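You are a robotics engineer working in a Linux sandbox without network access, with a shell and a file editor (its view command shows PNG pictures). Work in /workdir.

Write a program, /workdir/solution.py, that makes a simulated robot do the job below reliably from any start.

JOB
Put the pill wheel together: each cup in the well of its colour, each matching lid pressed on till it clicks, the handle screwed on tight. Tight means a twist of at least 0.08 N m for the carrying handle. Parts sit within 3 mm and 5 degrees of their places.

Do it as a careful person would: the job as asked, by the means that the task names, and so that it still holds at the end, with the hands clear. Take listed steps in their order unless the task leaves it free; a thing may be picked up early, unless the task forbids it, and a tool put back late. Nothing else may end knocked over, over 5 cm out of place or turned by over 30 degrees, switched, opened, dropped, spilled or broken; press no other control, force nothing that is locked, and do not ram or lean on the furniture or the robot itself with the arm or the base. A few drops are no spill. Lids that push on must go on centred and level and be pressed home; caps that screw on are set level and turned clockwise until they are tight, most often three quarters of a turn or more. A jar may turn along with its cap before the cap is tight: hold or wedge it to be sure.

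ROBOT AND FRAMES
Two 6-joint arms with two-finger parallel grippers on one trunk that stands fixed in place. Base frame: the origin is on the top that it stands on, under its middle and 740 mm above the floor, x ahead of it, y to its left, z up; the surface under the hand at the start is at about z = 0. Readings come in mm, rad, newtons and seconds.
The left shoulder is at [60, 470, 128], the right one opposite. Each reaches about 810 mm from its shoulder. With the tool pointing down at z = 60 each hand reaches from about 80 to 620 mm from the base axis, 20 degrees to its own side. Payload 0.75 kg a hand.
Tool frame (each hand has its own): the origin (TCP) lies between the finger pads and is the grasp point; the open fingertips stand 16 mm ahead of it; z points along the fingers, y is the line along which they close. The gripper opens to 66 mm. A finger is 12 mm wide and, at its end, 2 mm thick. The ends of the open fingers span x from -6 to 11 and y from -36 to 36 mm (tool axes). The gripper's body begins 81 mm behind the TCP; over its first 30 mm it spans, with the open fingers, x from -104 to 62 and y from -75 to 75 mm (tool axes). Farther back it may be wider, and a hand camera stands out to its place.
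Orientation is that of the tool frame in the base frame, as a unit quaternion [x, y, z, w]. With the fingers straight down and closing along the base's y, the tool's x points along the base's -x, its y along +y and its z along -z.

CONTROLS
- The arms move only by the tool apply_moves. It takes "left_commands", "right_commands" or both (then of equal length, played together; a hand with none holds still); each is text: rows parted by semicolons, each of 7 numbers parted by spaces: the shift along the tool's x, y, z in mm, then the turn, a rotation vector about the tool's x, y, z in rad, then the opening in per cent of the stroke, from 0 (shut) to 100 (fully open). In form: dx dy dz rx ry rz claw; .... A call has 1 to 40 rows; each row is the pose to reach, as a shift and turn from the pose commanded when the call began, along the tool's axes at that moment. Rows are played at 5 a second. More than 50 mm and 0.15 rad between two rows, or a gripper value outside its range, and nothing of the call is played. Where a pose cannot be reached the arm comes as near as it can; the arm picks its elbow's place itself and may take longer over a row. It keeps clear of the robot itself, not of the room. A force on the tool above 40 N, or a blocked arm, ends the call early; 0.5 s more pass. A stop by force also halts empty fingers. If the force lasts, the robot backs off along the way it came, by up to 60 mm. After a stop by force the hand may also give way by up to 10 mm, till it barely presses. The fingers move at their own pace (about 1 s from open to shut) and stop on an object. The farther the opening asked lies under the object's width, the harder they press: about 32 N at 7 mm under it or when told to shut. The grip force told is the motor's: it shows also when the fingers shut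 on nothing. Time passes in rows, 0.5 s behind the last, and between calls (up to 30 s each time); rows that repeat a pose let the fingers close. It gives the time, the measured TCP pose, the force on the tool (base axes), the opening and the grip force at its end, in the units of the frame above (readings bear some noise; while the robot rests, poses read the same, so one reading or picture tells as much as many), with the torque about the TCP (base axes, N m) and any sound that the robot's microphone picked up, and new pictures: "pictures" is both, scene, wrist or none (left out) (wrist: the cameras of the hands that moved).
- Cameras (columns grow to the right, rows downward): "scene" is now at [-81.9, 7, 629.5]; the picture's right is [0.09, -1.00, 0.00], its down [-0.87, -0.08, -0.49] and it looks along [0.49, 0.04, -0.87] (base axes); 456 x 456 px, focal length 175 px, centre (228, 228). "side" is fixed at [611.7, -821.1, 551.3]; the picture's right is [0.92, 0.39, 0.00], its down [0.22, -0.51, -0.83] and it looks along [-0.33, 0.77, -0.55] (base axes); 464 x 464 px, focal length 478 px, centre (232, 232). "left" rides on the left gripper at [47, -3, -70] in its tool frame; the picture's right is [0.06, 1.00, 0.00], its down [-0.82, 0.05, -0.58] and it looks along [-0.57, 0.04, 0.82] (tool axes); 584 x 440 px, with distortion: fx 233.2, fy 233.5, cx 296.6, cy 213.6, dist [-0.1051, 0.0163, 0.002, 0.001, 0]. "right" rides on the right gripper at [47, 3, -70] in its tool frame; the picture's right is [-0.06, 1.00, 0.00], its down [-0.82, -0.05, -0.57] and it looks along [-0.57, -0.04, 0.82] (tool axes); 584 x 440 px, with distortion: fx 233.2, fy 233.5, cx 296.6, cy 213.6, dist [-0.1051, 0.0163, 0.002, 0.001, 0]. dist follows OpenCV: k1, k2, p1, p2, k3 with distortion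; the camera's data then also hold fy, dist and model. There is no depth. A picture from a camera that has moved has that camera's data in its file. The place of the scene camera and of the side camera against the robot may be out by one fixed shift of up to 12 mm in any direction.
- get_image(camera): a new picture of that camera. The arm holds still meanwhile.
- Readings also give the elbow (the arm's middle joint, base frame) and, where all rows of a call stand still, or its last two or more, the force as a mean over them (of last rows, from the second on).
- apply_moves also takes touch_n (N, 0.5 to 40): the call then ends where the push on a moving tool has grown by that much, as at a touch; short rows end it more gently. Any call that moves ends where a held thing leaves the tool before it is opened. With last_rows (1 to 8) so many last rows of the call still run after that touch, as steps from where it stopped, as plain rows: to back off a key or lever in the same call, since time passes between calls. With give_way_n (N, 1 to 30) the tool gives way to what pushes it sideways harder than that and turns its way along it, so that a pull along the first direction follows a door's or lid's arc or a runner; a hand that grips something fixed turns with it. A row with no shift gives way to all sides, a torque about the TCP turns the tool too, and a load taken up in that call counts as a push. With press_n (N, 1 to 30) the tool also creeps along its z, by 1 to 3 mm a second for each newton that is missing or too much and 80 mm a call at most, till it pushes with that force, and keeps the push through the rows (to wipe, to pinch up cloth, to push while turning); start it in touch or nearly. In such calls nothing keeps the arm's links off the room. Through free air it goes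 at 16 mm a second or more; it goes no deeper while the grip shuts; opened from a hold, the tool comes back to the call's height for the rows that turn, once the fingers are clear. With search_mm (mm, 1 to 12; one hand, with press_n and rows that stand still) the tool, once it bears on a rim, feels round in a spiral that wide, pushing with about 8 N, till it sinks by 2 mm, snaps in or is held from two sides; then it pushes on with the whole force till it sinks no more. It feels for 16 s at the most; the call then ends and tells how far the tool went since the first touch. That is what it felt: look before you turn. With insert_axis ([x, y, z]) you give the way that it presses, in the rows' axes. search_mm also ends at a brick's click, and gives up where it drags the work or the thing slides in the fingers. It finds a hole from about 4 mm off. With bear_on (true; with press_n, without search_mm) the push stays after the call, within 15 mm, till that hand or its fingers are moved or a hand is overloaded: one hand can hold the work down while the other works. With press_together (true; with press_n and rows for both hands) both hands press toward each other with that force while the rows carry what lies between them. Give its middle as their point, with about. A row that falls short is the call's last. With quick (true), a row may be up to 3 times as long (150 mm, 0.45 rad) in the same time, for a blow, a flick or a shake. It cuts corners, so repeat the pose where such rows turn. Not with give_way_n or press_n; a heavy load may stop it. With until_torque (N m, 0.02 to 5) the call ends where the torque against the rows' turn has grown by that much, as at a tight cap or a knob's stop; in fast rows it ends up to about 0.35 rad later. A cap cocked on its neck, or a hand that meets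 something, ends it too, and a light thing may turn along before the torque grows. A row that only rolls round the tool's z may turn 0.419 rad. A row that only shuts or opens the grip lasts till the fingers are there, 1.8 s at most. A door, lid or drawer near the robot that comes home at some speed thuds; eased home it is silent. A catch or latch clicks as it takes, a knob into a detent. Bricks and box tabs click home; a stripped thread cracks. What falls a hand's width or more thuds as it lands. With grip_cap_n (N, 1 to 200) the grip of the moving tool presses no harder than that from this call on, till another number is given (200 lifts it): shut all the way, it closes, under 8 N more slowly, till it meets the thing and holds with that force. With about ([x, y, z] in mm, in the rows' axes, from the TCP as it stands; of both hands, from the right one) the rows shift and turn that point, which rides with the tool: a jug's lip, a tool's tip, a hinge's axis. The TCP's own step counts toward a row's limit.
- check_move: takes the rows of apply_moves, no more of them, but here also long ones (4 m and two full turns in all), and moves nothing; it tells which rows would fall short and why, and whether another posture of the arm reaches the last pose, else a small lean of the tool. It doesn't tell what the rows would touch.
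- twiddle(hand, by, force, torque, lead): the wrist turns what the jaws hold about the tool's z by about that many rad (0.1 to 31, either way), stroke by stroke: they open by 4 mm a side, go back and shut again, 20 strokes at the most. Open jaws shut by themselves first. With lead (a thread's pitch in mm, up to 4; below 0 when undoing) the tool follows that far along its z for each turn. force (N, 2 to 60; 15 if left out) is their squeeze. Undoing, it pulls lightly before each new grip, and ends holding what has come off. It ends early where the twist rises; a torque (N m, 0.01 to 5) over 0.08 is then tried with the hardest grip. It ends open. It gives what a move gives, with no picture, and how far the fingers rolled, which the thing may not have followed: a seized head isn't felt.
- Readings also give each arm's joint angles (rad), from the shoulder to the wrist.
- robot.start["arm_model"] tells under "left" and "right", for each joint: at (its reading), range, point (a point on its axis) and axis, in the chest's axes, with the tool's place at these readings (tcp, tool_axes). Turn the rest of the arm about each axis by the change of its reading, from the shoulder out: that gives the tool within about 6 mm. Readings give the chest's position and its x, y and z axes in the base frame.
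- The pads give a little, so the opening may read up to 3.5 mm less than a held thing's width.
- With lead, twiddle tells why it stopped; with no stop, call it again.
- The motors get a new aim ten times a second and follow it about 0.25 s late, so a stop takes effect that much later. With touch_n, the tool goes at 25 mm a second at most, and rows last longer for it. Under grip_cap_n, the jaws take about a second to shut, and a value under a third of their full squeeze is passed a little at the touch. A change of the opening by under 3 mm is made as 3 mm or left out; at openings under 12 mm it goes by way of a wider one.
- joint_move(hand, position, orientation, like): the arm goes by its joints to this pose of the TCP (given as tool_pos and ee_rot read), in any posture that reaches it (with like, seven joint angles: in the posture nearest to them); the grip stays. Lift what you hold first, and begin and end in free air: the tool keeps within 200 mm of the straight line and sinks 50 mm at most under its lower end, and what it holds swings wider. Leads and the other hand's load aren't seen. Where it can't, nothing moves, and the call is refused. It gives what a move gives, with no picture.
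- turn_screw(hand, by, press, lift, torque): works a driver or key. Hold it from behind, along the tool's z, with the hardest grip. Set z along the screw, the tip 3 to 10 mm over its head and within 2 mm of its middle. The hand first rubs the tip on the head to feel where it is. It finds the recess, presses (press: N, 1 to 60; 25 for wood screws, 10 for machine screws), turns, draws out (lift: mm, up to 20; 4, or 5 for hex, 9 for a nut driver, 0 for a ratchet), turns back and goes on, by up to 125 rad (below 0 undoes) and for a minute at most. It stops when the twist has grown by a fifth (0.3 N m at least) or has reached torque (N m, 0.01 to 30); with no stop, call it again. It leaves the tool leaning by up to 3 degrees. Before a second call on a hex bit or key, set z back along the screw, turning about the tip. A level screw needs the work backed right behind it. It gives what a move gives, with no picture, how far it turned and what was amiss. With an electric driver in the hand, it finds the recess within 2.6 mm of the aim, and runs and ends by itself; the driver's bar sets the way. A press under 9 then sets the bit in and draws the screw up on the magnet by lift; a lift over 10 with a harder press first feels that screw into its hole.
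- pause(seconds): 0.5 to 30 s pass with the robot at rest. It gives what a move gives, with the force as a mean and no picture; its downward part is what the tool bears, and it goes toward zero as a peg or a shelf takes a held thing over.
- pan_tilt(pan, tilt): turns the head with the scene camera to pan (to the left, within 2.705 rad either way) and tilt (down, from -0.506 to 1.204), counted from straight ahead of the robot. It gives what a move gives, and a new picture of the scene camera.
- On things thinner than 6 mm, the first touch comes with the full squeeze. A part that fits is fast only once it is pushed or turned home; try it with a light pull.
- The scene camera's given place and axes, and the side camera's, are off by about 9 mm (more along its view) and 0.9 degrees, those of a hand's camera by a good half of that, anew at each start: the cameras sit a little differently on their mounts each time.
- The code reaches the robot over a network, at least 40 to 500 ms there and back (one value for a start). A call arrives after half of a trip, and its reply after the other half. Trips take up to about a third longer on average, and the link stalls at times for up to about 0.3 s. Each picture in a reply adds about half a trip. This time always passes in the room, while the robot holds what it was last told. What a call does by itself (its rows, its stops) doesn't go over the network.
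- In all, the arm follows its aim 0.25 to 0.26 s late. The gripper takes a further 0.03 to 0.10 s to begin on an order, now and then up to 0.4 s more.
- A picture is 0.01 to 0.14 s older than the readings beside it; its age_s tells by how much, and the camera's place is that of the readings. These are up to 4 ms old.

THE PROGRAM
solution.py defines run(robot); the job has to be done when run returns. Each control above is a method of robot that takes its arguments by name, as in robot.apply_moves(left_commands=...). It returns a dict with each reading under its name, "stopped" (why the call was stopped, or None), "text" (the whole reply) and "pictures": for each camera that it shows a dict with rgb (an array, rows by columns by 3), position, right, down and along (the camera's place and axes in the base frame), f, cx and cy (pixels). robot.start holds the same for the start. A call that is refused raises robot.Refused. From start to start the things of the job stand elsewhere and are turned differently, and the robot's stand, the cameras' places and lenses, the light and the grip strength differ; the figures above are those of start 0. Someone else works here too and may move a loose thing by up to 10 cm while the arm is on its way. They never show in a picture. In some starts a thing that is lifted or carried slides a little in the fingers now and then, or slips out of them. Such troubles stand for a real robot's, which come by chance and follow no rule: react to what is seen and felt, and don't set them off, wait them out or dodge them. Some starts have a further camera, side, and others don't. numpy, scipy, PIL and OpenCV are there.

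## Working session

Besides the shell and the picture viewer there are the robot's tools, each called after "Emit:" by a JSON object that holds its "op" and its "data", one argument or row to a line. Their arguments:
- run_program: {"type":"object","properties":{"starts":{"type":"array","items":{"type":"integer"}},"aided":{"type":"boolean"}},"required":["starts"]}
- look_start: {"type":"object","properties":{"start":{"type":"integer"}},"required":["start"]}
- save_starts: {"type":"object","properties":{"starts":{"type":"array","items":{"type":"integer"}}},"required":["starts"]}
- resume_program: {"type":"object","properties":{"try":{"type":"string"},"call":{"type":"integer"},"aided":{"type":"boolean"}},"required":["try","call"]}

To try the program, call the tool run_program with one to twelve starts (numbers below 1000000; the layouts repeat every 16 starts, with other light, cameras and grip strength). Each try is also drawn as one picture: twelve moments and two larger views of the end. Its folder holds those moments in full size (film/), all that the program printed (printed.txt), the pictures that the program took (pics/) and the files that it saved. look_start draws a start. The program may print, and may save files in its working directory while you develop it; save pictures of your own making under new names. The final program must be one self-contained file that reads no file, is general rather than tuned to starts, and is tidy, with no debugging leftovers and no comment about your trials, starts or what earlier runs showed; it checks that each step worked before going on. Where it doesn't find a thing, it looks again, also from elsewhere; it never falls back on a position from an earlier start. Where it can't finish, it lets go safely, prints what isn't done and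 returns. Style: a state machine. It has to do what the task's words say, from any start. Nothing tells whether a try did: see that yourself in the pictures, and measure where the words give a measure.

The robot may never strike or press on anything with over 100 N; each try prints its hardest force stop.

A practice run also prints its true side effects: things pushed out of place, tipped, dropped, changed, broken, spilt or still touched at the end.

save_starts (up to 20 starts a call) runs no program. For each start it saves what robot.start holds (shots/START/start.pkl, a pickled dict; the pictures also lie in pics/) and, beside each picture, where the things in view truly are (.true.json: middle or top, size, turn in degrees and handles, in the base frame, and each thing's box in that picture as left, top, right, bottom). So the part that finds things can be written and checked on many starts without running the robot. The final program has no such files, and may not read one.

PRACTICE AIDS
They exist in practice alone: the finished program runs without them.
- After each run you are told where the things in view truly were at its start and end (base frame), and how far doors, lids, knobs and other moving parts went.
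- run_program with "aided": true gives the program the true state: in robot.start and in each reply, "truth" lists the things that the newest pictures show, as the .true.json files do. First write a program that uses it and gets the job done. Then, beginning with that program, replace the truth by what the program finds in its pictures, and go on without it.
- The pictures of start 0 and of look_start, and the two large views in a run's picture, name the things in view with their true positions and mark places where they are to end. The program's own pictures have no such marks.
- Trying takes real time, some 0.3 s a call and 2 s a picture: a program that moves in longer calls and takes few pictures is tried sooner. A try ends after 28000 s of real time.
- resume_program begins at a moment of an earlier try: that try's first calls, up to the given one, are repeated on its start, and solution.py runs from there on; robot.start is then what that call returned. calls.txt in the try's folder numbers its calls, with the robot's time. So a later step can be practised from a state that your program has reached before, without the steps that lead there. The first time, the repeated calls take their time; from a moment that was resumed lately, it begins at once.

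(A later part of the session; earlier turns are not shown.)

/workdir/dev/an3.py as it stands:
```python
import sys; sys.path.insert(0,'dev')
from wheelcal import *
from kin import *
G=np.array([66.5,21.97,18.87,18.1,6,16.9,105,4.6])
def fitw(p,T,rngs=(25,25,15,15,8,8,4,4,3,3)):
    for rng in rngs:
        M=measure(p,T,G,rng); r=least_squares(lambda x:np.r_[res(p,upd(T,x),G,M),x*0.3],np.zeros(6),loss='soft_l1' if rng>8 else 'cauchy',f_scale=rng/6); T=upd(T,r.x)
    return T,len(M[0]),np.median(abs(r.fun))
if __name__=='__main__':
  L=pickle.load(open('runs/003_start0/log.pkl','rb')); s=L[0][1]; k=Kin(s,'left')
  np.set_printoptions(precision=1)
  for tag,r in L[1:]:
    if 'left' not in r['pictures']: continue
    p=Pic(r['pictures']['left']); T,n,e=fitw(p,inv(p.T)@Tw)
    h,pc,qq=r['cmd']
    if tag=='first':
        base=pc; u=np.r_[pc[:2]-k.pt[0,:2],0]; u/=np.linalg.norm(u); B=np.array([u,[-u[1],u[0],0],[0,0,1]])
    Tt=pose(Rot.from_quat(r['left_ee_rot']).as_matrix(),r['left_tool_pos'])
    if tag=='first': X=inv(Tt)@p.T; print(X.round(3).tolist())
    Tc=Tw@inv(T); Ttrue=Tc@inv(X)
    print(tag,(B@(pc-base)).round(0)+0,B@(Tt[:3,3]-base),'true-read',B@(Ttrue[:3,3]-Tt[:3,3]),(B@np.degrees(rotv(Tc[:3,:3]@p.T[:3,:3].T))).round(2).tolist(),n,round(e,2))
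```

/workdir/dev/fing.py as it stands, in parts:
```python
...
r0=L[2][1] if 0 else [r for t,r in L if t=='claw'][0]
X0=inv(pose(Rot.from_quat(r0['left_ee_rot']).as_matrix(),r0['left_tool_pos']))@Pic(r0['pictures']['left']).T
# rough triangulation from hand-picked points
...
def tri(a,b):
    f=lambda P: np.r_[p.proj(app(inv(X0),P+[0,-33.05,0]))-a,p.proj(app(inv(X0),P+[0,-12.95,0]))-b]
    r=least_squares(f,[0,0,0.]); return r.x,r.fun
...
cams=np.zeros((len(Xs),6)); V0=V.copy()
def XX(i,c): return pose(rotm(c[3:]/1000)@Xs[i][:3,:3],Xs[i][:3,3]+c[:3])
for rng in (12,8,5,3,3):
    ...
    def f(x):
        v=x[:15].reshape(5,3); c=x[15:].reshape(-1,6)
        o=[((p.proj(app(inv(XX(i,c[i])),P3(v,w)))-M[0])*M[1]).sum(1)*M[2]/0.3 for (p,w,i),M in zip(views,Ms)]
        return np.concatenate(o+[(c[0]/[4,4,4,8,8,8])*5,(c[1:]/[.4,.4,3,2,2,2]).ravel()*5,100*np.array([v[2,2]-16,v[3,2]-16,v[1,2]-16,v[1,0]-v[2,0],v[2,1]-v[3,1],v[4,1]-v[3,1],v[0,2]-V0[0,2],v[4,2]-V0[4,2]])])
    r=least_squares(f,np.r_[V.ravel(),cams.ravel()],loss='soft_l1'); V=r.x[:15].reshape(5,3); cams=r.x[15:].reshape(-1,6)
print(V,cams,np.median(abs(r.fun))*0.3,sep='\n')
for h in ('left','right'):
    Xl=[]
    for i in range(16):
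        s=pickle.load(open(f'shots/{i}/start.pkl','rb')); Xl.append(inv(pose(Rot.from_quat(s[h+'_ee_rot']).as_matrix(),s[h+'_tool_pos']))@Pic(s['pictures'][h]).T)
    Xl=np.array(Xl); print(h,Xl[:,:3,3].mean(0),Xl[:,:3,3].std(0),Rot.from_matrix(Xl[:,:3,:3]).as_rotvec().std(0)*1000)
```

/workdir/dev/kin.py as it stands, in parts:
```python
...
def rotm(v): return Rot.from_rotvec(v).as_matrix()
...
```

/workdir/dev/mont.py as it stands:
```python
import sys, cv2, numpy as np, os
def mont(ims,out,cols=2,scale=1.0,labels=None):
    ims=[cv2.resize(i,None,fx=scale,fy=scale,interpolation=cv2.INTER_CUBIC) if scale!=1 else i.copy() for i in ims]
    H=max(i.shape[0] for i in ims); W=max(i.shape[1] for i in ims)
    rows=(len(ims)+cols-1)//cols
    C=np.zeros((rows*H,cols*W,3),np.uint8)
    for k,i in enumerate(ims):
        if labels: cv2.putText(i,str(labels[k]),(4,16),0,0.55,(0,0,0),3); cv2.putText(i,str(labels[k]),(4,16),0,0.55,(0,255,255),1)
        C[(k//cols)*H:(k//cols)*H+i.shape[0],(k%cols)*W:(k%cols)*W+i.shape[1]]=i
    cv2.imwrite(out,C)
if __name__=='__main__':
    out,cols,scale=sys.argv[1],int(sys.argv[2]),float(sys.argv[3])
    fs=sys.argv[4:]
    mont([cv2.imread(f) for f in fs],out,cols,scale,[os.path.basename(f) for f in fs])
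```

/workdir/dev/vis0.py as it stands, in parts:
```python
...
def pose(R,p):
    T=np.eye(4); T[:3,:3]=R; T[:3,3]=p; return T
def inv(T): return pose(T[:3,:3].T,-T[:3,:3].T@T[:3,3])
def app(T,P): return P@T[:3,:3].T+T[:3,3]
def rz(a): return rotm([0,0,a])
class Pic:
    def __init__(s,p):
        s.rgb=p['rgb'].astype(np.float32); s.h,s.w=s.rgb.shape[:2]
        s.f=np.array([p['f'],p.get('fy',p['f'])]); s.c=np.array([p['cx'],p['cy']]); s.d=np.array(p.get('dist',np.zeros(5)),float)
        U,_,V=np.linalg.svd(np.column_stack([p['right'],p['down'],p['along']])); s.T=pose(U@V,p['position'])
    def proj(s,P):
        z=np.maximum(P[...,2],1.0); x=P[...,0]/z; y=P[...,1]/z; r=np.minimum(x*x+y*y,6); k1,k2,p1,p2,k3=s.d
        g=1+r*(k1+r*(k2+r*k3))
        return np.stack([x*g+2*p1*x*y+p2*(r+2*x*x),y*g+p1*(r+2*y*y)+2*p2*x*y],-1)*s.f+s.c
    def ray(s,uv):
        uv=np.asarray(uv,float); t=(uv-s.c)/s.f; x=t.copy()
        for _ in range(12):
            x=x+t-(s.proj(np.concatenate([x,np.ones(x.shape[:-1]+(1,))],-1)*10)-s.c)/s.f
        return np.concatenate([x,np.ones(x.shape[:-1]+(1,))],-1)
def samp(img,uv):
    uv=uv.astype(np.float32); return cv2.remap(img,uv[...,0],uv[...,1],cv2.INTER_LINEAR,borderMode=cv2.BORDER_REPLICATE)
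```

```bash
cd /workdir && python3 - <<'EOF'
s=open('dev/fing.py').read()
s=s.replace("def XX(i,c): return pose(rotm(c[3:]/1000)@Xs[i][:3,:3],Xs[i][:3,3]+c[:3])","def XX(i,c): return pose(rz(c[5]/1000),[0,0,0])@pose(rotm([c[3]/1000,c[4]/1000,0])@Xs[i][:3,:3],Xs[i][:3,3]+c[:3])")
s=s.replace("(c[0]/[4,4,4,8,8,8])*5,(c[1:]/[.4,.4,3,2,2,2]).ravel()*5,100*np.array([v[2,2]-16,v[3,2]-16,v[1,2]-16,v[1,0]-v[2,0],v[2,1]-v[3,1],v[4,1]-v[3,1],v[0,2]-V0[0,2],v[4,2]-V0[4,2]])","(c[0]/[4,4,4,8,8,8])*1,(c[1:]/[.4,.4,3,2,2,20]).ravel()*3,100*np.array([v[2,2]-16,v[3,2]-16,v[1,2]-16,v[1,0]-v[2,0],v[2,1]-v[3,1],v[0,2]+22,v[4,2]+45])")
s=s.replace("loss='soft_l1'); V=","loss=lambda z:np.where(np.arange(len(z))<len(z)-37,np.array([2*(np.sqrt(1+z)-1),(1+z)**-.5,-.5*(1+z)**-1.5]),np.array([z,1+0*z,0*z]))); V=")
s=s[:s.index("for h in ('left','right'):\n    Xl")]
s+='''
X=XX(0,cams[0]); X0=X
for n,a,b in [('K',(30,220),(122,226)),('K2',(143,233),(223,239)),('E',(88,222),(152,229)),('base',(67,308),(181,321)),('low',(128,434),(212,440)),('C',(164,377),(225,385))]: print(n,tri(a,b)[0])
for u in [(74,300),(90,245),(0,402)]:
    d=X[:3,:3]@p.ray(np.array(u,float)); print(u,X[:3,3]+d*(-(12.95+22)-X[1,3])/d[1])
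print(X[:3,3])
'''
open('dev/fing.py','w').write(s)
EOF
python3 dev/fing.py | tail -22
cat > dev/hue.py <<'EOF'
import sys; sys.path.insert(0,'dev')
from vis0 import *
import pickle, json
np.set_printoptions(precision=2,suppress=True,linewidth=200)
D={}
for i in range(16):
    s=pickle.load(open(f'shots/{i}/start.pkl','rb')); allt=json.load(open(f'shots/{i}/pics/000_scene.true.json'))['things']
    for c in ('scene','left','right'):
        p=Pic(s['pictures'][c]); th=json.load(open(f'shots/{i}/pics/000_{c}.true.json'))['things']
        g=np.array([[x,y,0] for x in range(120,520,10) for y in range(-350,350,10)],float); uv=p.proj(app(inv(p.T),g)); ok=(uv>0).all(1)&(uv<[p.w-1,p.h-1]).all(1)
        v=samp(p.rgb,uv[ok][None])[0]; v=v[v.mean(1)>60]; wb=np.median(v/v.mean(1)[:,None],axis=0); lum=np.median(v.mean(1))
        hsv=cv2.cvtColor(p.rgb/wb.astype(np.float32)/255,cv2.COLOR_RGB2HSV)
        for t in th:
            if 'cup' not in t['name']: continue
            same=[a for a in allt if a['name']==t['name']]
            if len(same)!=7: continue
            k=[a['centre'] for a in same].index(t['centre']); l,u,r,b=t['box']; h=hsv[max(u,0):b,max(l,0):r].reshape(-1,3); h=h[(h[:,1]>0.3)&(h[:,2]>0.12)]
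            if len(h)>0.4*(r-l)*(b-u): D.setdefault((t['name'],k),[]).append([*np.percentile((h[:,0]+40)%360-40,[10,50,90]),np.median(h[:,1]),np.median(h[:,2])*255/lum])
for k in sorted(D):
    a=np.array(D[k]); print(k,len(a),'p10min %.0f'%a[:,0].min(),'med',np.percentile(a[:,1],[0,50,100]).round(0),'p90max %.0f'%a[:,2].max(),'S',np.percentile(a[:,3],[0,50,100]),'V',np.percentile(a[:,4],[0,50,100]))
EOF
python3 dev/hue.py
```

```text
low [-25.08  -4.9  -61.22] [ 0.1  -0.92 -0.07  0.94]
[[ 15.65  19.33 -22.  ]
 [  8.39   1.72  16.  ]
 [  8.39   0.01  16.  ]
 [ -1.53   0.01  16.  ]
 [-23.61   6.13 -45.  ]]
[[  9.18  -1.51  -8.21   4.5    4.65 -17.86]
 [ -0.02  -0.52   0.24  -0.64   0.37   7.85]
 [ -0.13   0.35   0.34   1.2    0.28  10.72]
 [  0.13  -0.16   0.24  -2.08  -0.67   0.43]
 [  0.02   0.22   0.67   2.06  -0.11   6.3 ]]
0.07433282305857986
K [ 28.15 -22.14 -47.1 ]
K2 [ 17.55  -6.93 -36.76]
E [ 13.49 -29.42 -29.82]
base [ 20.13  -7.68 -59.53]
low [-16.71  -6.27 -69.17]
C [-30.51  -8.43 -52.45]
(74, 300) [ 25.75 -34.95 -61.23]
(90, 245) [ 30.41 -34.95 -54.6 ]
(0, 402) [ 24.3  -34.95 -72.99]
[ 55.35  -4.97 -78.57]Traceback (most recent call last):
  File "/workdir/dev/hue.py", line 17, in <module>
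    k=[a['centre'] for a in same].index(t['centre']); l,u,r,b=t['box']; h=hsv[max(u,0):b,max(l,0):r].reshape(-1,3); h=h[(h[:,1]>0.3)&(h[:,2]>0.12)]
                                                              ~^^^^^^^
KeyError: 'box'
```

```bash
cd /workdir && sed -i "s/if 'cup' not in t\['name'\]: continue/if 'cup' not in t['name'] or 'box' not in t: continue/" dev/hue.py && python3 dev/hue.py; python3 - <<'EOF'
import json
for i in (0,5):
    for c in ('left','side'):
        t=json.load(open(f'/workdir/shots/{i}/pics/000_{c}.true.json')); print({k:v for k,v in t.items() if k!='things'},set(k for th in t['things'] for k in th))
EOF
```

```text
('pill cup', 0) 28 p10min -1 med [0. 2. 3.] p90max 6 S [0.55 0.71 0.77] V [0.6  0.7  0.85]
('pill cup', 1) 38 p10min 12 med [18. 21. 23.] p90max 24 S [0.58 0.79 0.85] V [0.78 0.97 1.11]
('pill cup', 2) 30 p10min 37 med [40. 43. 44.] p90max 47 S [0.64 0.76 0.87] V [0.71 0.96 1.19]
('pill cup', 3) 26 p10min 102 med [106. 109. 111.] p90max 120 S [0.55 0.58 0.63] V [0.58 0.64 0.72]
('pill cup', 4) 30 p10min 180 med [182. 185. 187.] p90max 190 S [0.5  0.71 0.79] V [0.5  0.71 0.85]
('pill cup', 5) 30 p10min 25 med [ 92. 227. 229.] p90max 233 S [0.54 0.64 0.71] V [0.47 0.65 0.79]
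('pill cup', 6) 28 p10min 267 med [272. 273. 276.] p90max 281 S [0.54 0.56 0.59] V [0.5  0.68 0.83]
('pill cup lid', 0) 30 p10min -3 med [0. 2. 3.] p90max 9 S [0.42 0.52 0.69] V [1.03 1.3  1.53]
('pill cup lid', 1) 33 p10min 15 med [ 17.  21. 227.] p90max 276 S [0.4  0.56 0.77] V [0.99 1.69 1.88]
('pill cup lid', 2) 32 p10min 2 med [ 3. 44. 66.] p90max 109 S [0.33 0.61 0.8 ] V [1.06 1.63 1.83]
('pill cup lid', 3) 27 p10min 25 med [ 27. 110. 113.] p90max 187 S [0.34 0.42 0.53] V [0.98 1.24 1.42]
('pill cup lid', 4) 34 p10min 179 med [184. 186. 188.] p90max 191 S [0.39 0.52 0.7 ] V [1.19 1.35 1.5 ]
('pill cup lid', 5) 42 p10min 223 med [226. 228. 232.] p90max 236 S [0.37 0.51 0.62] V [0.7  1.14 1.38]
('pill cup lid', 6) 31 p10min 18 med [ 28. 273. 275.] p90max 281 S [0.37 0.43 0.58] V [1.06 1.3  1.51]
{'time_s': 0.0} {'yaw', 'name', 'centre', 'tilt', 'size', 'foot_top_z', 'box'}
{'time_s': 0.0} {'yaw', 'name', 'centre', 'tilt', 'size', 'foot_top_z', 'box'}
{'time_s': 0.0} {'yaw', 'name', 'centre', 'tilt', 'size', 'foot_top_z', 'box'}
{'time_s': 0.0} {'yaw', 'name', 'centre', 'tilt', 'size', 'foot_top_z', 'box'}
```

```bash
cd /workdir && python3 - <<'EOF'
import sys; sys.path.insert(0,'dev')
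from vis0 import *
import pickle
from mont import mont
ims=[]
for i in (0,2,6,8,9,12):
    s=pickle.load(open(f'shots/{i}/start.pkl','rb')); p=Pic(s['pictures']['scene'])
    x,y=np.meshgrid(np.arange(900,-200,-2.5),np.arange(800,-800,-2.5),indexing='ij')
    im=samp(p.rgb,p.proj(app(inv(p.T),np.stack([x,y,0*x],-1))))[:,:,::-1].astype(np.uint8).copy()
    for X in range(-100,900,100):
        for Y in range(-700,800,100): cv2.circle(im,(int((800-Y)/2.5),int((900-X)/2.5)),2 if X in(0,500) or Y==0 else 1,(0,255,255),-1)
    ims.append(im)
mont(ims,'dev/a.png',3,1,[0,2,6,8,9,12])
EOF
```

```text
(no output)
```

View /workdir/dev/a.png

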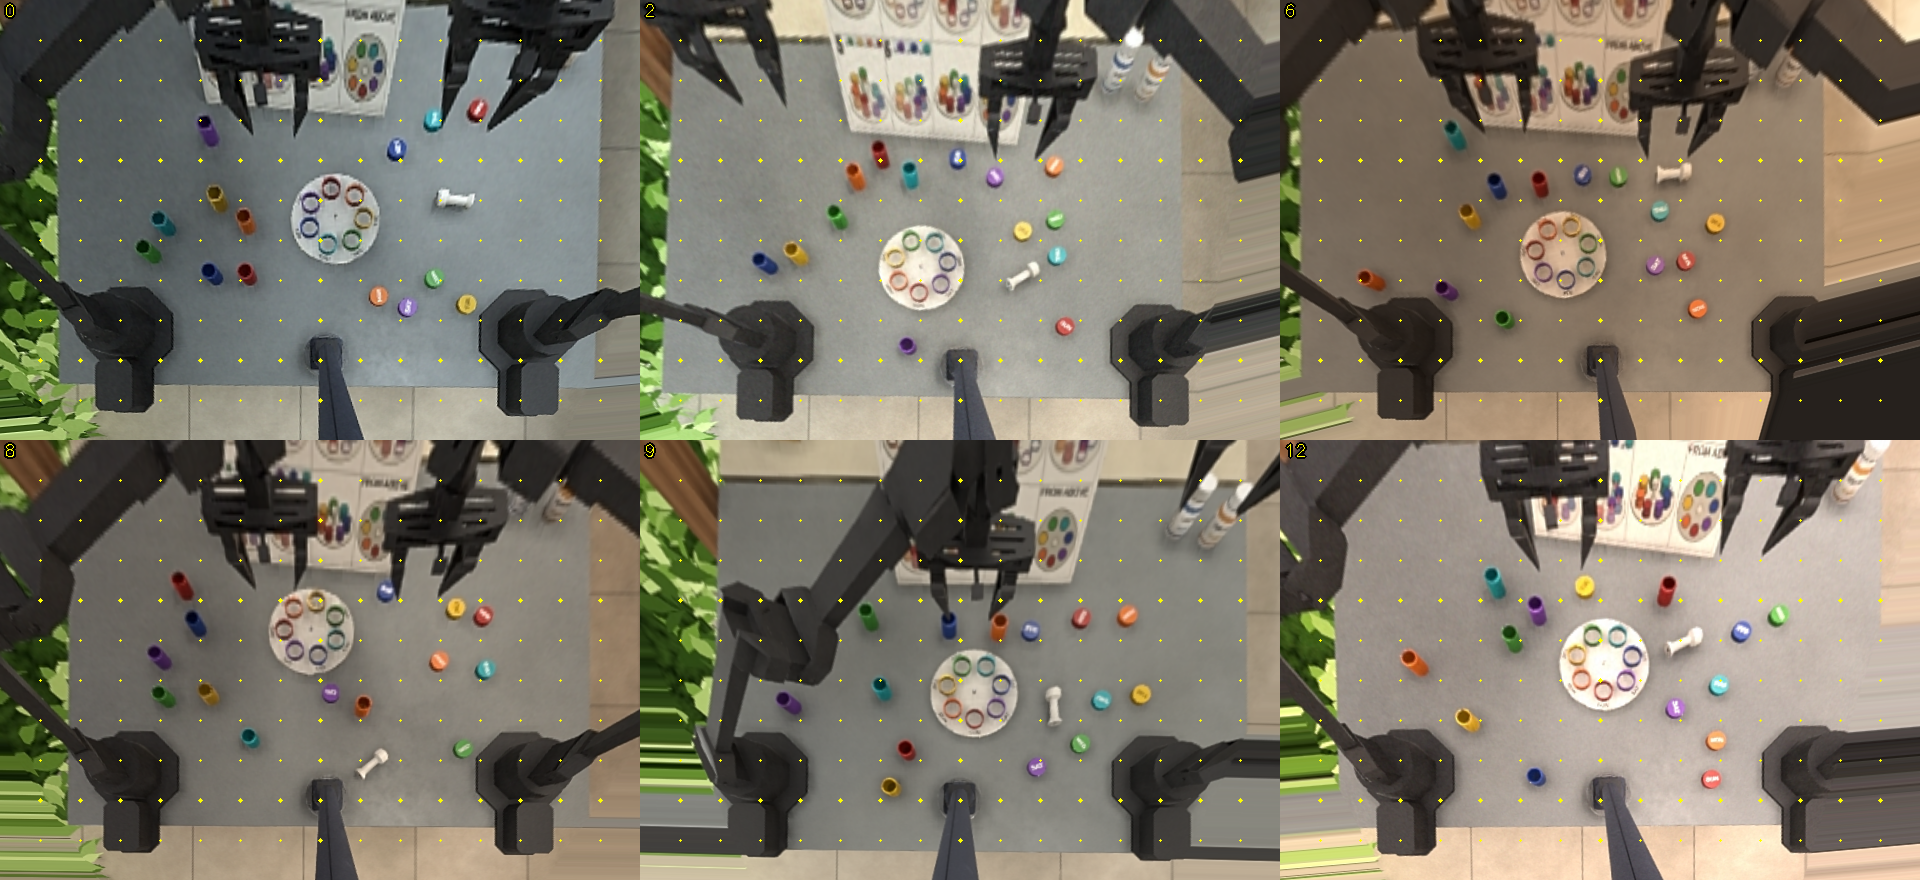

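```bash
mkdir -p /workdir/src && cd /workdir && cat > src/a_head.py <<'EOF'
"""Puts the weekly pill wheel together: cups, then lids, then the carrying handle.

The head camera maps the table and the hand cameras measure each part by fitting its outline.
Every sight of the wheel also refines a model of each arm's joint and camera errors.
Lengths are in mm, angles in rad, poses are 4 x 4 matrices in the base frame unless noted.
"""
from collections import namedtuple

import cv2
import numpy as np
from scipy.spatial.transform import Rotation

COLOURS = ("red", "orange", "yellow", "green", "teal", "blue", "purple")
HUES = np.array([2.0, 21.0, 44.0, 110.0, 185.0, 227.0, 273.0])
HUE_SPREAD = np.array([12.0, 13.0, 15.0, 28.0, 20.0, 20.0, 22.0])
WHITE = -1

# The wheel; its frame has x toward the red well, and the colours follow clockwise.
PLATE_RADIUS, PLATE_TOP = 104.3, 8.0
RING_OUTER, RING_INNER, RING_TOP = 21.8, 18.75, 20.0
STUD_TOP = 21.0
WELLS = np.array([[66.0 * np.cos(a), 66.0 * np.sin(a), PLATE_TOP]
                  for a in -2 * np.pi / 7 * np.arange(7)])

# Loose parts as (radius, height) profiles, each with its origin in the middle of its foot.
PROFILES = {
    "cup": ((17.4, 0.0), (18.0, 0.7), (18.0, 39.4), (17.5, 40.0)),
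    "lid": ((21.0, 0.0), (21.0, 12.4), (20.4, 13.0)),
}
HEIGHT = {kind: profile[-1][1] for kind, profile in PROFILES.items()}
RADIUS = {kind: max(r for r, _ in profile) for kind, profile in PROFILES.items()}

# The gripper, in the tool frame. Finger points give y from the finger's inner face.
STROKE = 66.0
FINGERTIP = np.array([3.4, 0.0, 16.0])
FINGER_OUTLINE = np.array([[-16.7, 6.3, -66.0], [-26.0, 6.8, -51.0], [-1.5, 0.0, 16.0],
                           [8.4, 0.0, 16.0], [8.4, 1.7, 16.0], [15.65, 19.3, -22.0],
                           [29.0, 22.0, -46.0], [29.0, 70.0, -46.0], [-16.7, 70.0, -66.0]])
UP = np.array([0.0, 0.0, 1.0])


# ---------------------------------------------------------------- geometry

def rotation(vector):
    return cv2.Rodrigues(np.asarray(vector, float))[0]


def turn_of(matrix):
    return Rotation.from_matrix(matrix[:3, :3]).as_rotvec()


def pose(position=(0, 0, 0), matrix=np.eye(3)):
    result = np.eye(4)
    result[:3, :3], result[:3, 3] = matrix, position
    return result


def about_y(angle):
    return pose(matrix=rotation([0, angle, 0]))


def about_z(angle):
    return pose(matrix=rotation([0, 0, angle]))


def nudge(step):
    """The pose for a shift and a rotation vector."""
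    return pose(step[:3], rotation(step[3:]))


def step_of(frame):
    return np.r_[frame[:3, 3], turn_of(frame)]


def inverse(frame):
    return pose(-frame[:3, :3].T @ frame[:3, 3], frame[:3, :3].T)


def carry(frame, points):
    return np.asarray(points, float) @ frame[:3, :3].T + frame[:3, 3]


def raised(frame, height):
    return pose(UP * height) @ frame


def norm(vectors):
    return np.linalg.norm(vectors, axis=-1)


def wrap(angle):
    return (angle + np.pi) % (2 * np.pi) - np.pi


def bearing(vector):
    return np.arctan2(vector[1], vector[0])


def circle(radius, height, at=(0, 0), count=48):
    angles = np.linspace(0, 2 * np.pi, count, endpoint=False)
    return np.c_[at[0] + radius * np.cos(angles), at[1] + radius * np.sin(angles),
                 np.full(count, height)]


def lathe(profile, at=(0, 0, 0)):
    return np.vstack([circle(r, z + at[2], at) for r, z in profile])


def derivative(function, size, delta=1e-4):
    """The Jacobian at zero of a function of a vector."""
    base = function(np.zeros(size))
    return np.stack([(function(d) - base) / delta for d in np.eye(size) * delta], axis=-1)


def spread(shift, height, tilt, spin):
    """A covariance for the pose of a round thing, in its own frame."""
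    return np.diag(np.square([shift, shift, height, tilt, tilt, spin]))

EOF
cat > src/b_vision.py <<'EOF'

# ---------------------------------------------------------------- pictures

Body = namedtuple("Body", "colour pieces hole", defaults=((),))
Fit = namedtuple("Fit", "frame covariance support count")
Sighting = namedtuple("Sighting", "kind colour frame score")


class Picture:
    """A white-balanced picture with its camera model, colour classes and hidden pixels."""

    def __init__(self, data, frame=None):
        self.focal = np.array([data["f"], data.get("fy", data["f"])])
        self.centre = np.array([data["cx"], data["cy"]])
        self.distortion = np.asarray(data.get("dist", np.zeros(5)), float)
        self.frame = self.stated_frame(data) if frame is None else frame
        rgb = data["rgb"].astype(np.float32)
        self.shape = rgb.shape[:2]
        self.hidden = np.zeros(self.shape, np.uint8)
        tint, self.level = self.neutral(rgb)
        self.rgb = rgb / tint
        smooth = cv2.GaussianBlur(self.rgb, (0, 0), 0.6)
        hue, self.saturation, self.value = cv2.split(cv2.cvtColor(smooth, cv2.COLOR_RGB2HSV))
        off = np.abs((hue[..., None] - HUES.astype(np.float32) + 180) % 360 - 180)
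        nearest = off.argmin(-1)
        vivid = (self.saturation > 0.27) & (self.saturation * self.value > 0.1 * self.level)
        self.classes = np.where(vivid & (off.min(-1) < HUE_SPREAD[nearest]), nearest, WHITE)

    @staticmethod
    def stated_frame(data):
        axes = np.column_stack([data["right"], data["down"], data["along"]])
        return pose(data["position"], Rotation.from_matrix(axes).as_matrix())

    def neutral(self, rgb):
        """The tint and the brightness of the table top."""
        pixels = np.stack(np.meshgrid(np.arange(2, self.shape[1], 5), np.arange(2, self.shape[0], 5)), -1)
        samples = rgb[pixels[..., 1], pixels[..., 0]]
        table = on_table(self.on_level(pixels, 0.0))
        samples = samples[table] if table.sum() > 200 else samples.reshape(-1, 3)
        brightness = samples.mean(1)
        usable = (brightness > 0.55 * np.percentile(brightness, 80)) & (samples.max(1) < 250)
        if usable.sum() > 50:
            samples, brightness = samples[usable], brightness[usable]
        tints = samples / np.maximum(brightness, 1)[:, None]
        near = np.ones(len(tints), bool)
        for width in (0.3, 0.15, 0.08):
            distance = norm(tints - np.median(tints[near], axis=0))
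            near = distance <= max(width, distance.min())
        return np.median(tints[near], axis=0).clip(0.3), float(np.median(brightness[near]))

    def pixels(self, points):
        """Projects points given in the camera's frame."""
        flat = points[..., :2] / np.maximum(points[..., 2:], 1.0)
        return self.distort(flat.clip(-8, 8)) * self.focal + self.centre

    def distort(self, flat):
        k1, k2, p1, p2, k3 = self.distortion
        x, y = flat[..., 0], flat[..., 1]
        r = np.minimum(x * x + y * y, 5.0)
        gain = 1 + r * (k1 + r * (k2 + r * k3))
        return np.stack([x * gain + 2 * p1 * x * y + p2 * (r + 2 * x * x),
                         y * gain + 2 * p2 * x * y + p1 * (r + 2 * y * y)], -1)

    def project(self, points):
        return self.pixels(carry(inverse(self.frame), points))

    def on_level(self, pixels, height):
        """Where the rays through these pixels meet a level plane."""
        wanted = (np.asarray(pixels, float) - self.centre) / self.focal
        flat = wanted
        for _ in range(10):
            flat = flat + wanted - self.distort(flat)
        rays = np.concatenate([flat, np.ones_like(flat[..., :1])], -1) @ self.frame[:3, :3].T
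        origin = self.frame[:3, 3]
        return origin + rays * (height - origin[2]) / np.minimum(rays[..., 2:], -1e-3)

    def usable(self, pixels, margin=2):
        inside = ((pixels >= margin) & (pixels < np.array(self.shape[::-1]) - 1 - margin)).all(-1)
        return inside & (lookup(self.hidden, pixels) == 0)

    def cover(self, points, canvas=None, value=1):
        """Paints the convex outline of points in the base frame, by default as hidden."""
        canvas = self.hidden if canvas is None else canvas
        hull = cv2.convexHull(np.round(self.project(points) * 8).astype(np.int32))
        cv2.fillConvexPoly(canvas, hull, int(value), shift=3)
        return canvas

    def hide_fingers(self, tool, opening):
        corners = FINGER_OUTLINE + [0, opening / 2, 0]
        outline = np.vstack([np.linspace(a, b, 6) for a, b in zip(corners, np.roll(corners, -1, 0))])
        for side in (-1, 1):
            polygon = np.round(self.project(carry(tool, outline * [1, side, 1]))).astype(np.int32)
            cv2.fillPoly(self.hidden, [polygon], 1)
            cv2.polylines(self.hidden, [polygon], True, 1, 3)
        self.hidden[int(0.9 * self.shape[0]):] = 1


def on_table(points):
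    return (points[..., 0] > -50) & (points[..., 0] < 720) & (np.abs(points[..., 1]) < 660)


def lookup(image, pixels):
    columns = np.round(pixels[..., 0]).clip(0, image.shape[1] - 1).astype(int)
    return image[np.round(pixels[..., 1]).clip(0, image.shape[0] - 1).astype(int), columns]


def sample(image, pixels):
    pixels = pixels.astype(np.float32)
    return cv2.remap(image, pixels[..., 0], pixels[..., 1], cv2.INTER_LINEAR)


def chroma_axis(colour):
    rgb = cv2.cvtColor(np.float32([[[HUES[colour], 1, 1]]]), cv2.COLOR_HSV2RGB)[0, 0]
    return (rgb - rgb.mean()) / norm(rgb - rgb.mean())


# ---------------------------------------------------------------- fitting outlines

def silhouette(picture, frame, piece, spacing=3.5):
    """Points along the outline of a convex piece, with their pixels and outward normals."""
    seen = carry(inverse(picture.frame) @ frame, piece)
    if seen[:, 2].min() < 8:
        return np.zeros((0, 3)), np.zeros((0, 2)), np.zeros((0, 2))
    hull = cv2.convexHull((seen[:, :2] / seen[:, 2:]).astype(np.float32), returnPoints=False).ravel()
    hull = np.r_[hull, hull[0]]
    corners = picture.pixels(seen[hull])
    lengths = np.r_[0, np.cumsum(norm(np.diff(corners, axis=0)))]
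    at = np.linspace(0, lengths[-1], int(np.clip(lengths[-1] / spacing, 12, 300)), endpoint=False)
    points = np.stack([np.interp(at, lengths, piece[hull, i]) for i in range(3)], -1)
    pixels = picture.project(carry(frame, points))
    along = np.roll(pixels, -1, 0) - np.roll(pixels, 1, 0)
    normals = np.c_[along[:, 1], -along[:, 0]] / np.maximum(norm(along), 1e-6)[:, None]
    return points, pixels, normals * np.sign(np.sum(normals * (pixels - pixels.mean(0))))


def visible_outlines(picture, frame, bodies, ground=None):
    """Yields (colour, points, pixels, normals) where a body stands out against plain background."""
    owner = np.zeros(picture.shape, np.uint8)
    distance = [norm(carry(frame, body.pieces[0].mean(0)) - picture.frame[:3, 3]) for body in bodies]
    for index in np.argsort(distance)[::-1]:
        shape = np.zeros_like(owner)
        for piece in bodies[index].pieces:
            picture.cover(carry(frame, piece), shape)
        if len(bodies[index].hole):
            upper, lower = (picture.cover(carry(frame, rim), np.zeros_like(owner)) for rim in bodies[index].hole)
            shape &= ~(upper & lower)
        owner[shape > 0] = index + 1
    edges = [(index + 1, body.colour, piece, 1) for index, body in enumerate(bodies) for piece in body.pieces]
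    edges += [(index + 1, body.colour, rim, -1) for index, body in enumerate(bodies) for rim in body.hole]
    edges += [] if ground is None else [(0, WHITE, ground, 1)]
    for label, colour, piece, outward in edges:
        points, pixels, normals = silhouette(picture, frame, piece)
        normals = normals * outward
        keep = lookup(owner, pixels - 1.5 * normals) == label
        for gap in (1.5, 3.5):
            keep &= lookup(owner, pixels + gap * normals) == 0
        for gap in (-2.5, 2.5):
            keep &= picture.usable(pixels + gap * normals)
        if keep.any():
            yield colour, points[keep], pixels[keep], normals[keep]


def find_edges(picture, colour, pixels, normals, reach, dark=False):
    """Searches along the normals for the edge of a body. Returns offsets and which were found."""
    offsets = np.arange(-reach - 2.0, reach + 2.01, 0.5)
    path = pixels[:, None] + normals[:, None] * offsets[:, None]
    profile = sample(picture.rgb, path)
    brightness = profile.mean(2)
    chroma = norm(profile - brightness[..., None])
    vividness = chroma / (brightness + 0.1 * picture.level)
    inner, outer = np.s_[:, :-8], np.s_[:, 8:]
    if dark:
        signal = -brightness
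        valid = brightness[inner] < 0.7 * brightness[outer]
    elif colour == WHITE:
        signal = brightness
        valid = ((brightness[inner] > 1.08 * brightness[outer]) & (brightness[outer] > 0.25 * picture.level)
                 & (vividness[inner] < 0.2) & (vividness[outer] < 0.2))
    else:
        signal = profile @ chroma_axis(colour)
        valid = ((signal[inner] > 0.9 * chroma[inner]) & (vividness[inner] > 0.2)
                 & (vividness[outer] < 0.45 * vividness[inner]) & (signal[outer] < 0.5 * signal[inner]))
    usable = picture.usable(path, 0)
    valid &= usable[inner] & usable[outer]
    drop = (signal[:, 3:-5] - signal[:, 5:-3]) * valid * (1 - 0.4 * (offsets[4:-4] / reach) ** 2)
    best, rows = drop.argmax(1), np.arange(len(pixels))
    window = signal[rows[:, None], best[:, None] + np.arange(9)]
    weight = np.maximum(window[:, :-1] - window[:, 1:], 0) ** 2 + 1e-9
    exact = offsets[best + 4] + weight @ (0.5 * np.arange(8) - 1.75) / weight.sum(1)
    return exact, drop[rows, best] > 0.02 * picture.level


def adjust(project, step, prior, pixels, normals, reach):
    """Robustly moves projected points onto edges. Returns the step, its covariance, the misses."""
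    def miss(trial):
        return np.sum((project(trial) - pixels) * normals, axis=1)

    slope = derivative(lambda d: miss(step + d), len(step))
    known = np.linalg.inv(prior)
    for scale in np.geomspace(max(reach / 2, 0.6), max(reach / 7, 0.5), 5):
        error = miss(step)
        weight = 1 / (1 + (error / scale) ** 2) / max(scale, 1.0) ** 2
        covariance = np.linalg.inv(known + slope.T @ (slope * weight[:, None]))
        step = step - covariance @ (slope.T @ (weight * error) + known @ step)
    return step, covariance, miss(step)


def fit_outline(picture, guess, prior, bodies, reaches, ground=None):
    """The pose of known bodies near a guess; the search narrows through the reaches (pixels)."""
    step, covariance, matched, expected = np.zeros(6), prior, 0, 1
    for reach in reaches:
        found, expected = [], 0
        for colour, points, pixels, normals in visible_outlines(picture, guess @ nudge(step), bodies, ground):
            offsets, ok = find_edges(picture, colour, pixels, normals, reach)
            found.append(np.c_[points, pixels + normals * offsets[:, None], normals][ok])
            expected += len(points)
        found = np.vstack(found + [np.zeros((0, 7))])
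        if len(found) < 6:
            return Fit(guess, prior, 0.0, 0)
        step, covariance, misses = adjust(
            lambda trial: picture.project(carry(guess @ nudge(trial), found[:, :3])),
            step, prior, found[:, 3:5], found[:, 5:], reach)
        matched = int(np.sum(np.abs(misses) < 1.0))
    return Fit(guess @ nudge(step), covariance, matched / expected, matched)


def fit_fingers(picture, tool, opening):
    """The pose of the fingers in a hand picture, as a step from the assumed tool pose."""
    spans = ((2, 1, 0.04, 0.7, 20), (3, 2, 0.2, 0.8, 8), (5, 4, 0.3, 0.95, 20))
    corners = FINGER_OUTLINE + [0, opening / 2, 0]
    points, ahead = (np.vstack([(corners[a] + np.linspace(start + lead, end + lead, count)[:, None]
                                 * (corners[b] - corners[a])) * [1, side, 1]
                                for side in (-1, 1) for a, b, start, end, count in spans])
                     for lead in (0.0, 0.01))
    sides = np.repeat([1, -1], len(points) // 2)[:, None]
    prior = np.diag(np.square([7, 7, 7, 0.012, 0.012, 0.012]))
    step, covariance, support = np.zeros(6), prior, 0.0
    for reach in (40, 30, 16, 8, 4, 3):
        frame = tool @ nudge(step)
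        pixels = picture.project(carry(frame, points))
        along = picture.project(carry(frame, ahead)) - pixels
        normals = sides * np.c_[-along[:, 1], along[:, 0]] / norm(along)[:, None]
        normals *= np.where(np.arange(len(points)) % (len(points) // 2) < 28, -1, -1)[:, None]
        offsets, ok = find_edges(picture, WHITE, pixels, normals, reach, dark=True)
        if ok.sum() < 20:
            return Fit(np.eye(4), prior, 0.0, 0)
        step, covariance, misses = adjust(
            lambda trial: picture.project(carry(tool @ nudge(trial), points[ok])),
            step, prior, (pixels + normals * offsets[:, None])[ok], normals[ok], reach)
        support = np.sum(np.abs(misses) < 1.0) / len(points)
    return Fit(nudge(step), covariance, support, int(ok.sum()))


def part_body(kind, colour):
    return Body(colour, [lathe(PROFILES[kind])])


def wheel_bodies(cups, lids):
    """The seven wells with what they hold."""
    bodies = []
    for colour, well in enumerate(WELLS):
        pieces = [np.vstack([circle(RING_OUTER, z, well) for z in (PLATE_TOP, RING_TOP)])]
        hole = [circle(RING_INNER, z, well) for z in (PLATE_TOP, RING_TOP - 1.2)]
        if colour in cups:
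            pieces, hole = pieces + [lathe(PROFILES["cup"], well)], ()
        if colour in lids:
            pieces.append(lathe(PROFILES["lid"], well + UP * LID_SEAT))
        bodies.append(Body(colour, pieces, hole))
    return bodies


LID_SEAT = 29.0
PLATE_RIM = circle(PLATE_RADIUS, PLATE_TOP - 1.4, count=120)


# ---------------------------------------------------------------- finding things

def top_view(picture, image, grid, height):
    """An image resampled as seen from above on a level plane; zero where it isn't seen."""
    points = np.dstack([grid, np.full(grid.shape[:2], height)])
    seen = carry(inverse(picture.frame), points)
    pixels = picture.pixels(seen)
    visible = picture.usable(pixels, 0) & (seen[..., 2] > 0.4 * norm(seen))
    return sample(image.astype(np.float32), pixels) * visible


def table_grid(centre, half_size, cell):
    ticks = np.arange(-half_size, half_size + cell / 2, cell)
    return np.dstack(np.meshgrid(centre[0] + ticks, centre[1] + ticks, indexing="ij"))


def search_wheel(picture, centre, half_size, cups, cell=2.5):
    """The pose where most wells show their colours, and a score for each well."""
    grid = table_grid(centre, half_size + 95, cell)
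    radius = norm(table_grid((0, 0), 30, cell))
    brightness = picture.rgb.mean(2)
    chroma = picture.rgb - brightness[..., None]
    responses = []
    for colour in range(7):
        along = chroma @ chroma_axis(colour)
        across = np.sqrt(np.maximum(np.sum(chroma ** 2, axis=2) - along ** 2, 0))
        strength = ((along - 2.0 * across) / (brightness + 0.1 * picture.level) / 0.25).clip(0, 1)
        top = PLATE_TOP + HEIGHT["cup"] - 3 if colour in cups else RING_TOP - 2
        footprint = np.minimum(*(top_view(picture, strength, grid, z) for z in (PLATE_TOP + 3, top)))
        solid = (radius < 19) if colour in cups else (radius > 17.5) & (radius < 23)
        clear = (radius > 26) & (radius < 30) | ((radius < 11) & (colour not in cups))
        kernel = solid / solid.sum() - 0.7 * clear / clear.sum()
        response = cv2.filter2D(footprint, -1, kernel.astype(np.float32))
        responses.append(np.sqrt(cv2.GaussianBlur(response, (0, 0), 2.0 / cell).clip(0)))
    border = int(round(70 / cell))
    rows, columns = np.array(grid.shape[:2]) - 2 * border
    best = (-1.0, None, None)
    for yaw in np.arange(0, 2 * np.pi, 0.05):
        shifts = border + np.round(carry(about_z(yaw), WELLS)[:, :2] / cell).astype(int)
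        scores = np.array([r[i:i + rows, j:j + columns] for r, (i, j) in zip(responses, shifts)])
        total = scores.sum(0)
        i, j = np.unravel_index(total.argmax(), total.shape)
        if total[i, j] > best[0]:
            best = (total[i, j], pose([*grid[i + border, j + border], 0]) @ about_z(yaw), scores[:, i, j])
    return best[1:]


def colour_blobs(picture, colour):
    """Filled masks of the patches of one colour."""
    mask = ((picture.classes == colour) & (picture.hidden == 0)).astype(np.uint8)
    mask = cv2.morphologyEx(mask, cv2.MORPH_CLOSE, np.ones((3, 3), np.uint8))
    for contour in cv2.findContours(mask, cv2.RETR_EXTERNAL, cv2.CHAIN_APPROX_SIMPLE)[0]:
        if cv2.contourArea(contour) >= 14:
            yield cv2.fillPoly(np.zeros_like(mask), [contour], 1)


def centroid(mask):
    moments = cv2.moments(mask, True)
    return np.array([moments["m10"], moments["m01"]]) / max(moments["m00"], 1)


def match_blob(picture, blob, pieces, attitude, middle):
    """Shifts a shape over the table until it covers a blob. Returns its pose and their overlap."""
    wanted = picture.on_level(centroid(blob), middle)
    frame = pose([*(wanted - carry(attitude, np.vstack(pieces).mean(0)))[:2], 0]) @ attitude
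    for last in (False, False, True):
        shape = np.zeros_like(blob)
        for piece in pieces:
            picture.cover(carry(frame, piece), shape)
        shape[picture.hidden > 0] = 0
        if last or not shape.any():
            return frame, np.count_nonzero(shape & blob) / np.count_nonzero(shape | blob)
        frame = pose(wanted - picture.on_level(centroid(shape), middle)) @ frame


def sight_parts(picture, colour):
    """Every reading of the patches of one colour as a cup or a lid on the table."""
    sightings = []
    for blob in colour_blobs(picture, colour):
        if not on_table(picture.on_level(centroid(blob), 10.0)):
            continue
        for kind in ("cup", "lid"):
            frame, overlap = match_blob(picture, blob, part_body(kind, colour).pieces, np.eye(4), HEIGHT[kind] / 2)
            sightings.append((Sighting(kind, colour, frame, overlap), blob))
    return sightings

EOF
cat > dev/t1.py <<'EOF'
import sys, pickle, json, time
exec(open('src/a_head.py').read()+open('src/b_vision.py').read())
np.set_printoptions(precision=2,suppress=True,linewidth=200)
for i in range(16):
    s=pickle.load(open(f'shots/{i}/start.pkl','rb')); th=json.load(open(f'shots/{i}/pics/000_scene.true.json'))['things']
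    t=time.time(); p=Picture(s['pictures']['scene']); T,sc=search_wheel(p,(290,0),260,set()); w=th[0]
    print(i,'wheel',T[:2,3]-w['centre'][:2],round(np.degrees(wrap(turn_of(T)[2]-np.radians(w['yaw']-90)))),sc.min().round(2),sc.sum().round(1),'%.1fs'%(time.time()-t),end=' ')
    for h in ('left','right'):
        p=Picture(s['pictures'][h]); tool=pose(s[h+'_tool_pos'],Rotation.from_quat(s[h+'_ee_rot']).as_matrix())
        f=fit_fingers(p,tool,s[h+'_gripper_width']); print(step_of(f.frame)*[1,1,1,1e3,1e3,1e3],round(f.support,2),end=' ')
    print()
print(np.sqrt(np.diag(f.covariance)))
EOF
python3 dev/t1.py
```

```text
0 wheel [ 24.  -16.5] -1 0.47 4.0 0.3s [-9.74  2.06  8.34 -3.83  0.91 16.93] 1.0 [-3.17  3.11 -2.87 -2.18 -5.96 -5.51] 0.98 
1 wheel [-10.   -3.5] 1 0.3 3.8 0.3s [-4.78 -1.62 -5.11 10.54 -4.94 -2.89] 0.96 [-0.02  1.01 -5.46 -6.43 -3.43 -6.49] 0.99 
2 wheel [-19.   -3.5] -1 0.19 3.4 0.3s [-3.96  1.24  5.6   4.36  2.93 -7.63] 0.91 [-10.1   -0.27   7.74  -3.66  -5.53  -7.99] 0.99 
3 wheel [12.5  8. ] 0 0.35 4.0 0.3s [-0.81  0.25  1.8   5.35 -7.49 -2.42] 0.98 [ 5.44 -4.96 -8.58 12.14  8.79 -5.1 ] 0.98 
4 wheel [-17.    2.5] 0 0.21 3.0 0.3s [ 5.01  2.55 -5.69  3.97 -8.14  0.01] 0.97 [-6.68 -0.3   3.24 -7.1   3.09 -3.57] 0.95 
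5 wheel [ 8.5 -3.5] 1 0.43 4.2 0.3s [-9.08  1.79  8.03 -0.35  1.59 -2.68] 0.99 [ 2.06  2.02 -5.23 -4.2  -3.86 -2.92] 0.98 
6 wheel [-3.5 -1.5] 2 0.17 3.3 0.3s [ 1.51  9.26  1.94  2.59 -0.79  6.31] 0.94 [-4.44  3.89 -1.2  -5.85  1.07 -4.07] 0.91 
7 wheel [  4.5 -29. ] 0 0.65 5.2 0.3s [-7.14  0.43  7.97 13.48  2.4  -5.52] 0.93 [ 1.17  0.68 -4.36 -4.77 -1.96 -3.78] 0.96 
8 wheel [ 10.  -16.5] 0 0.1 2.9 0.3s [ 3.05  1.14 -3.23  8.15  0.54  8.  ] 0.95 [-11.73   0.64  10.7   -2.6   -8.47   6.73] 0.94 
9 wheel [ 3. -2.] -1 0.33 3.9 0.3s [ 1.96  2.96  0.93 -5.37  1.96  4.13] 0.99 [-3.47 -4.81 -3.81 -5.06  1.25  5.05] 0.99 
10 wheel [-4.  -2.5] 2 0.05 2.5 0.3s [ 0.65  1.37 -1.25  1.5  -6.41  0.72] 0.91 [ -2.02  -1.58  -2.68  -2.55   1.2  -15.72] 1.0 
11 wheel [-5.5 22. ] 1 0.23 3.3 0.3s [ 0.44  4.27  3.82  6.25  0.76 11.28] 0.96 [ 0.37  0.34 -3.55 -3.28  4.49 -3.74] 0.97 
12 wheel [ 27.5 -17. ] 2 0.29 3.3 0.3s [-0.72  3.44  0.75  1.65 -3.1   3.58] 0.99 [ -6.83   1.16  -3.81 -12.82  -4.65   2.62] 0.99 
13 wheel [ 8.5 -8.5] -1 0.29 3.3 0.3s [-5.28 -1.12  6.63 -1.24 -2.4  19.47] 0.96 [-2.26  0.92  4.11  2.26  2.07 -5.51] 0.96 
14 wheel [15. -5.] 0 0.21 3.1 0.3s [ 3.9  -1.09 -3.66  8.27  2.17 -0.33] 0.96 [ 4.15  1.05 -5.03 -1.19  2.66 -8.76] 0.98 
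15 wheel [-7.5 20. ] 0 0.29 3.8 0.3s [-4.02 -0.08 -5.45  8.45  4.19  0.97] 0.93 [ -1.17   6.93 -10.78   0.71   0.42  -8.33] 1.0 
[0.07 0.1  0.17 0.   0.   0.  ]
```

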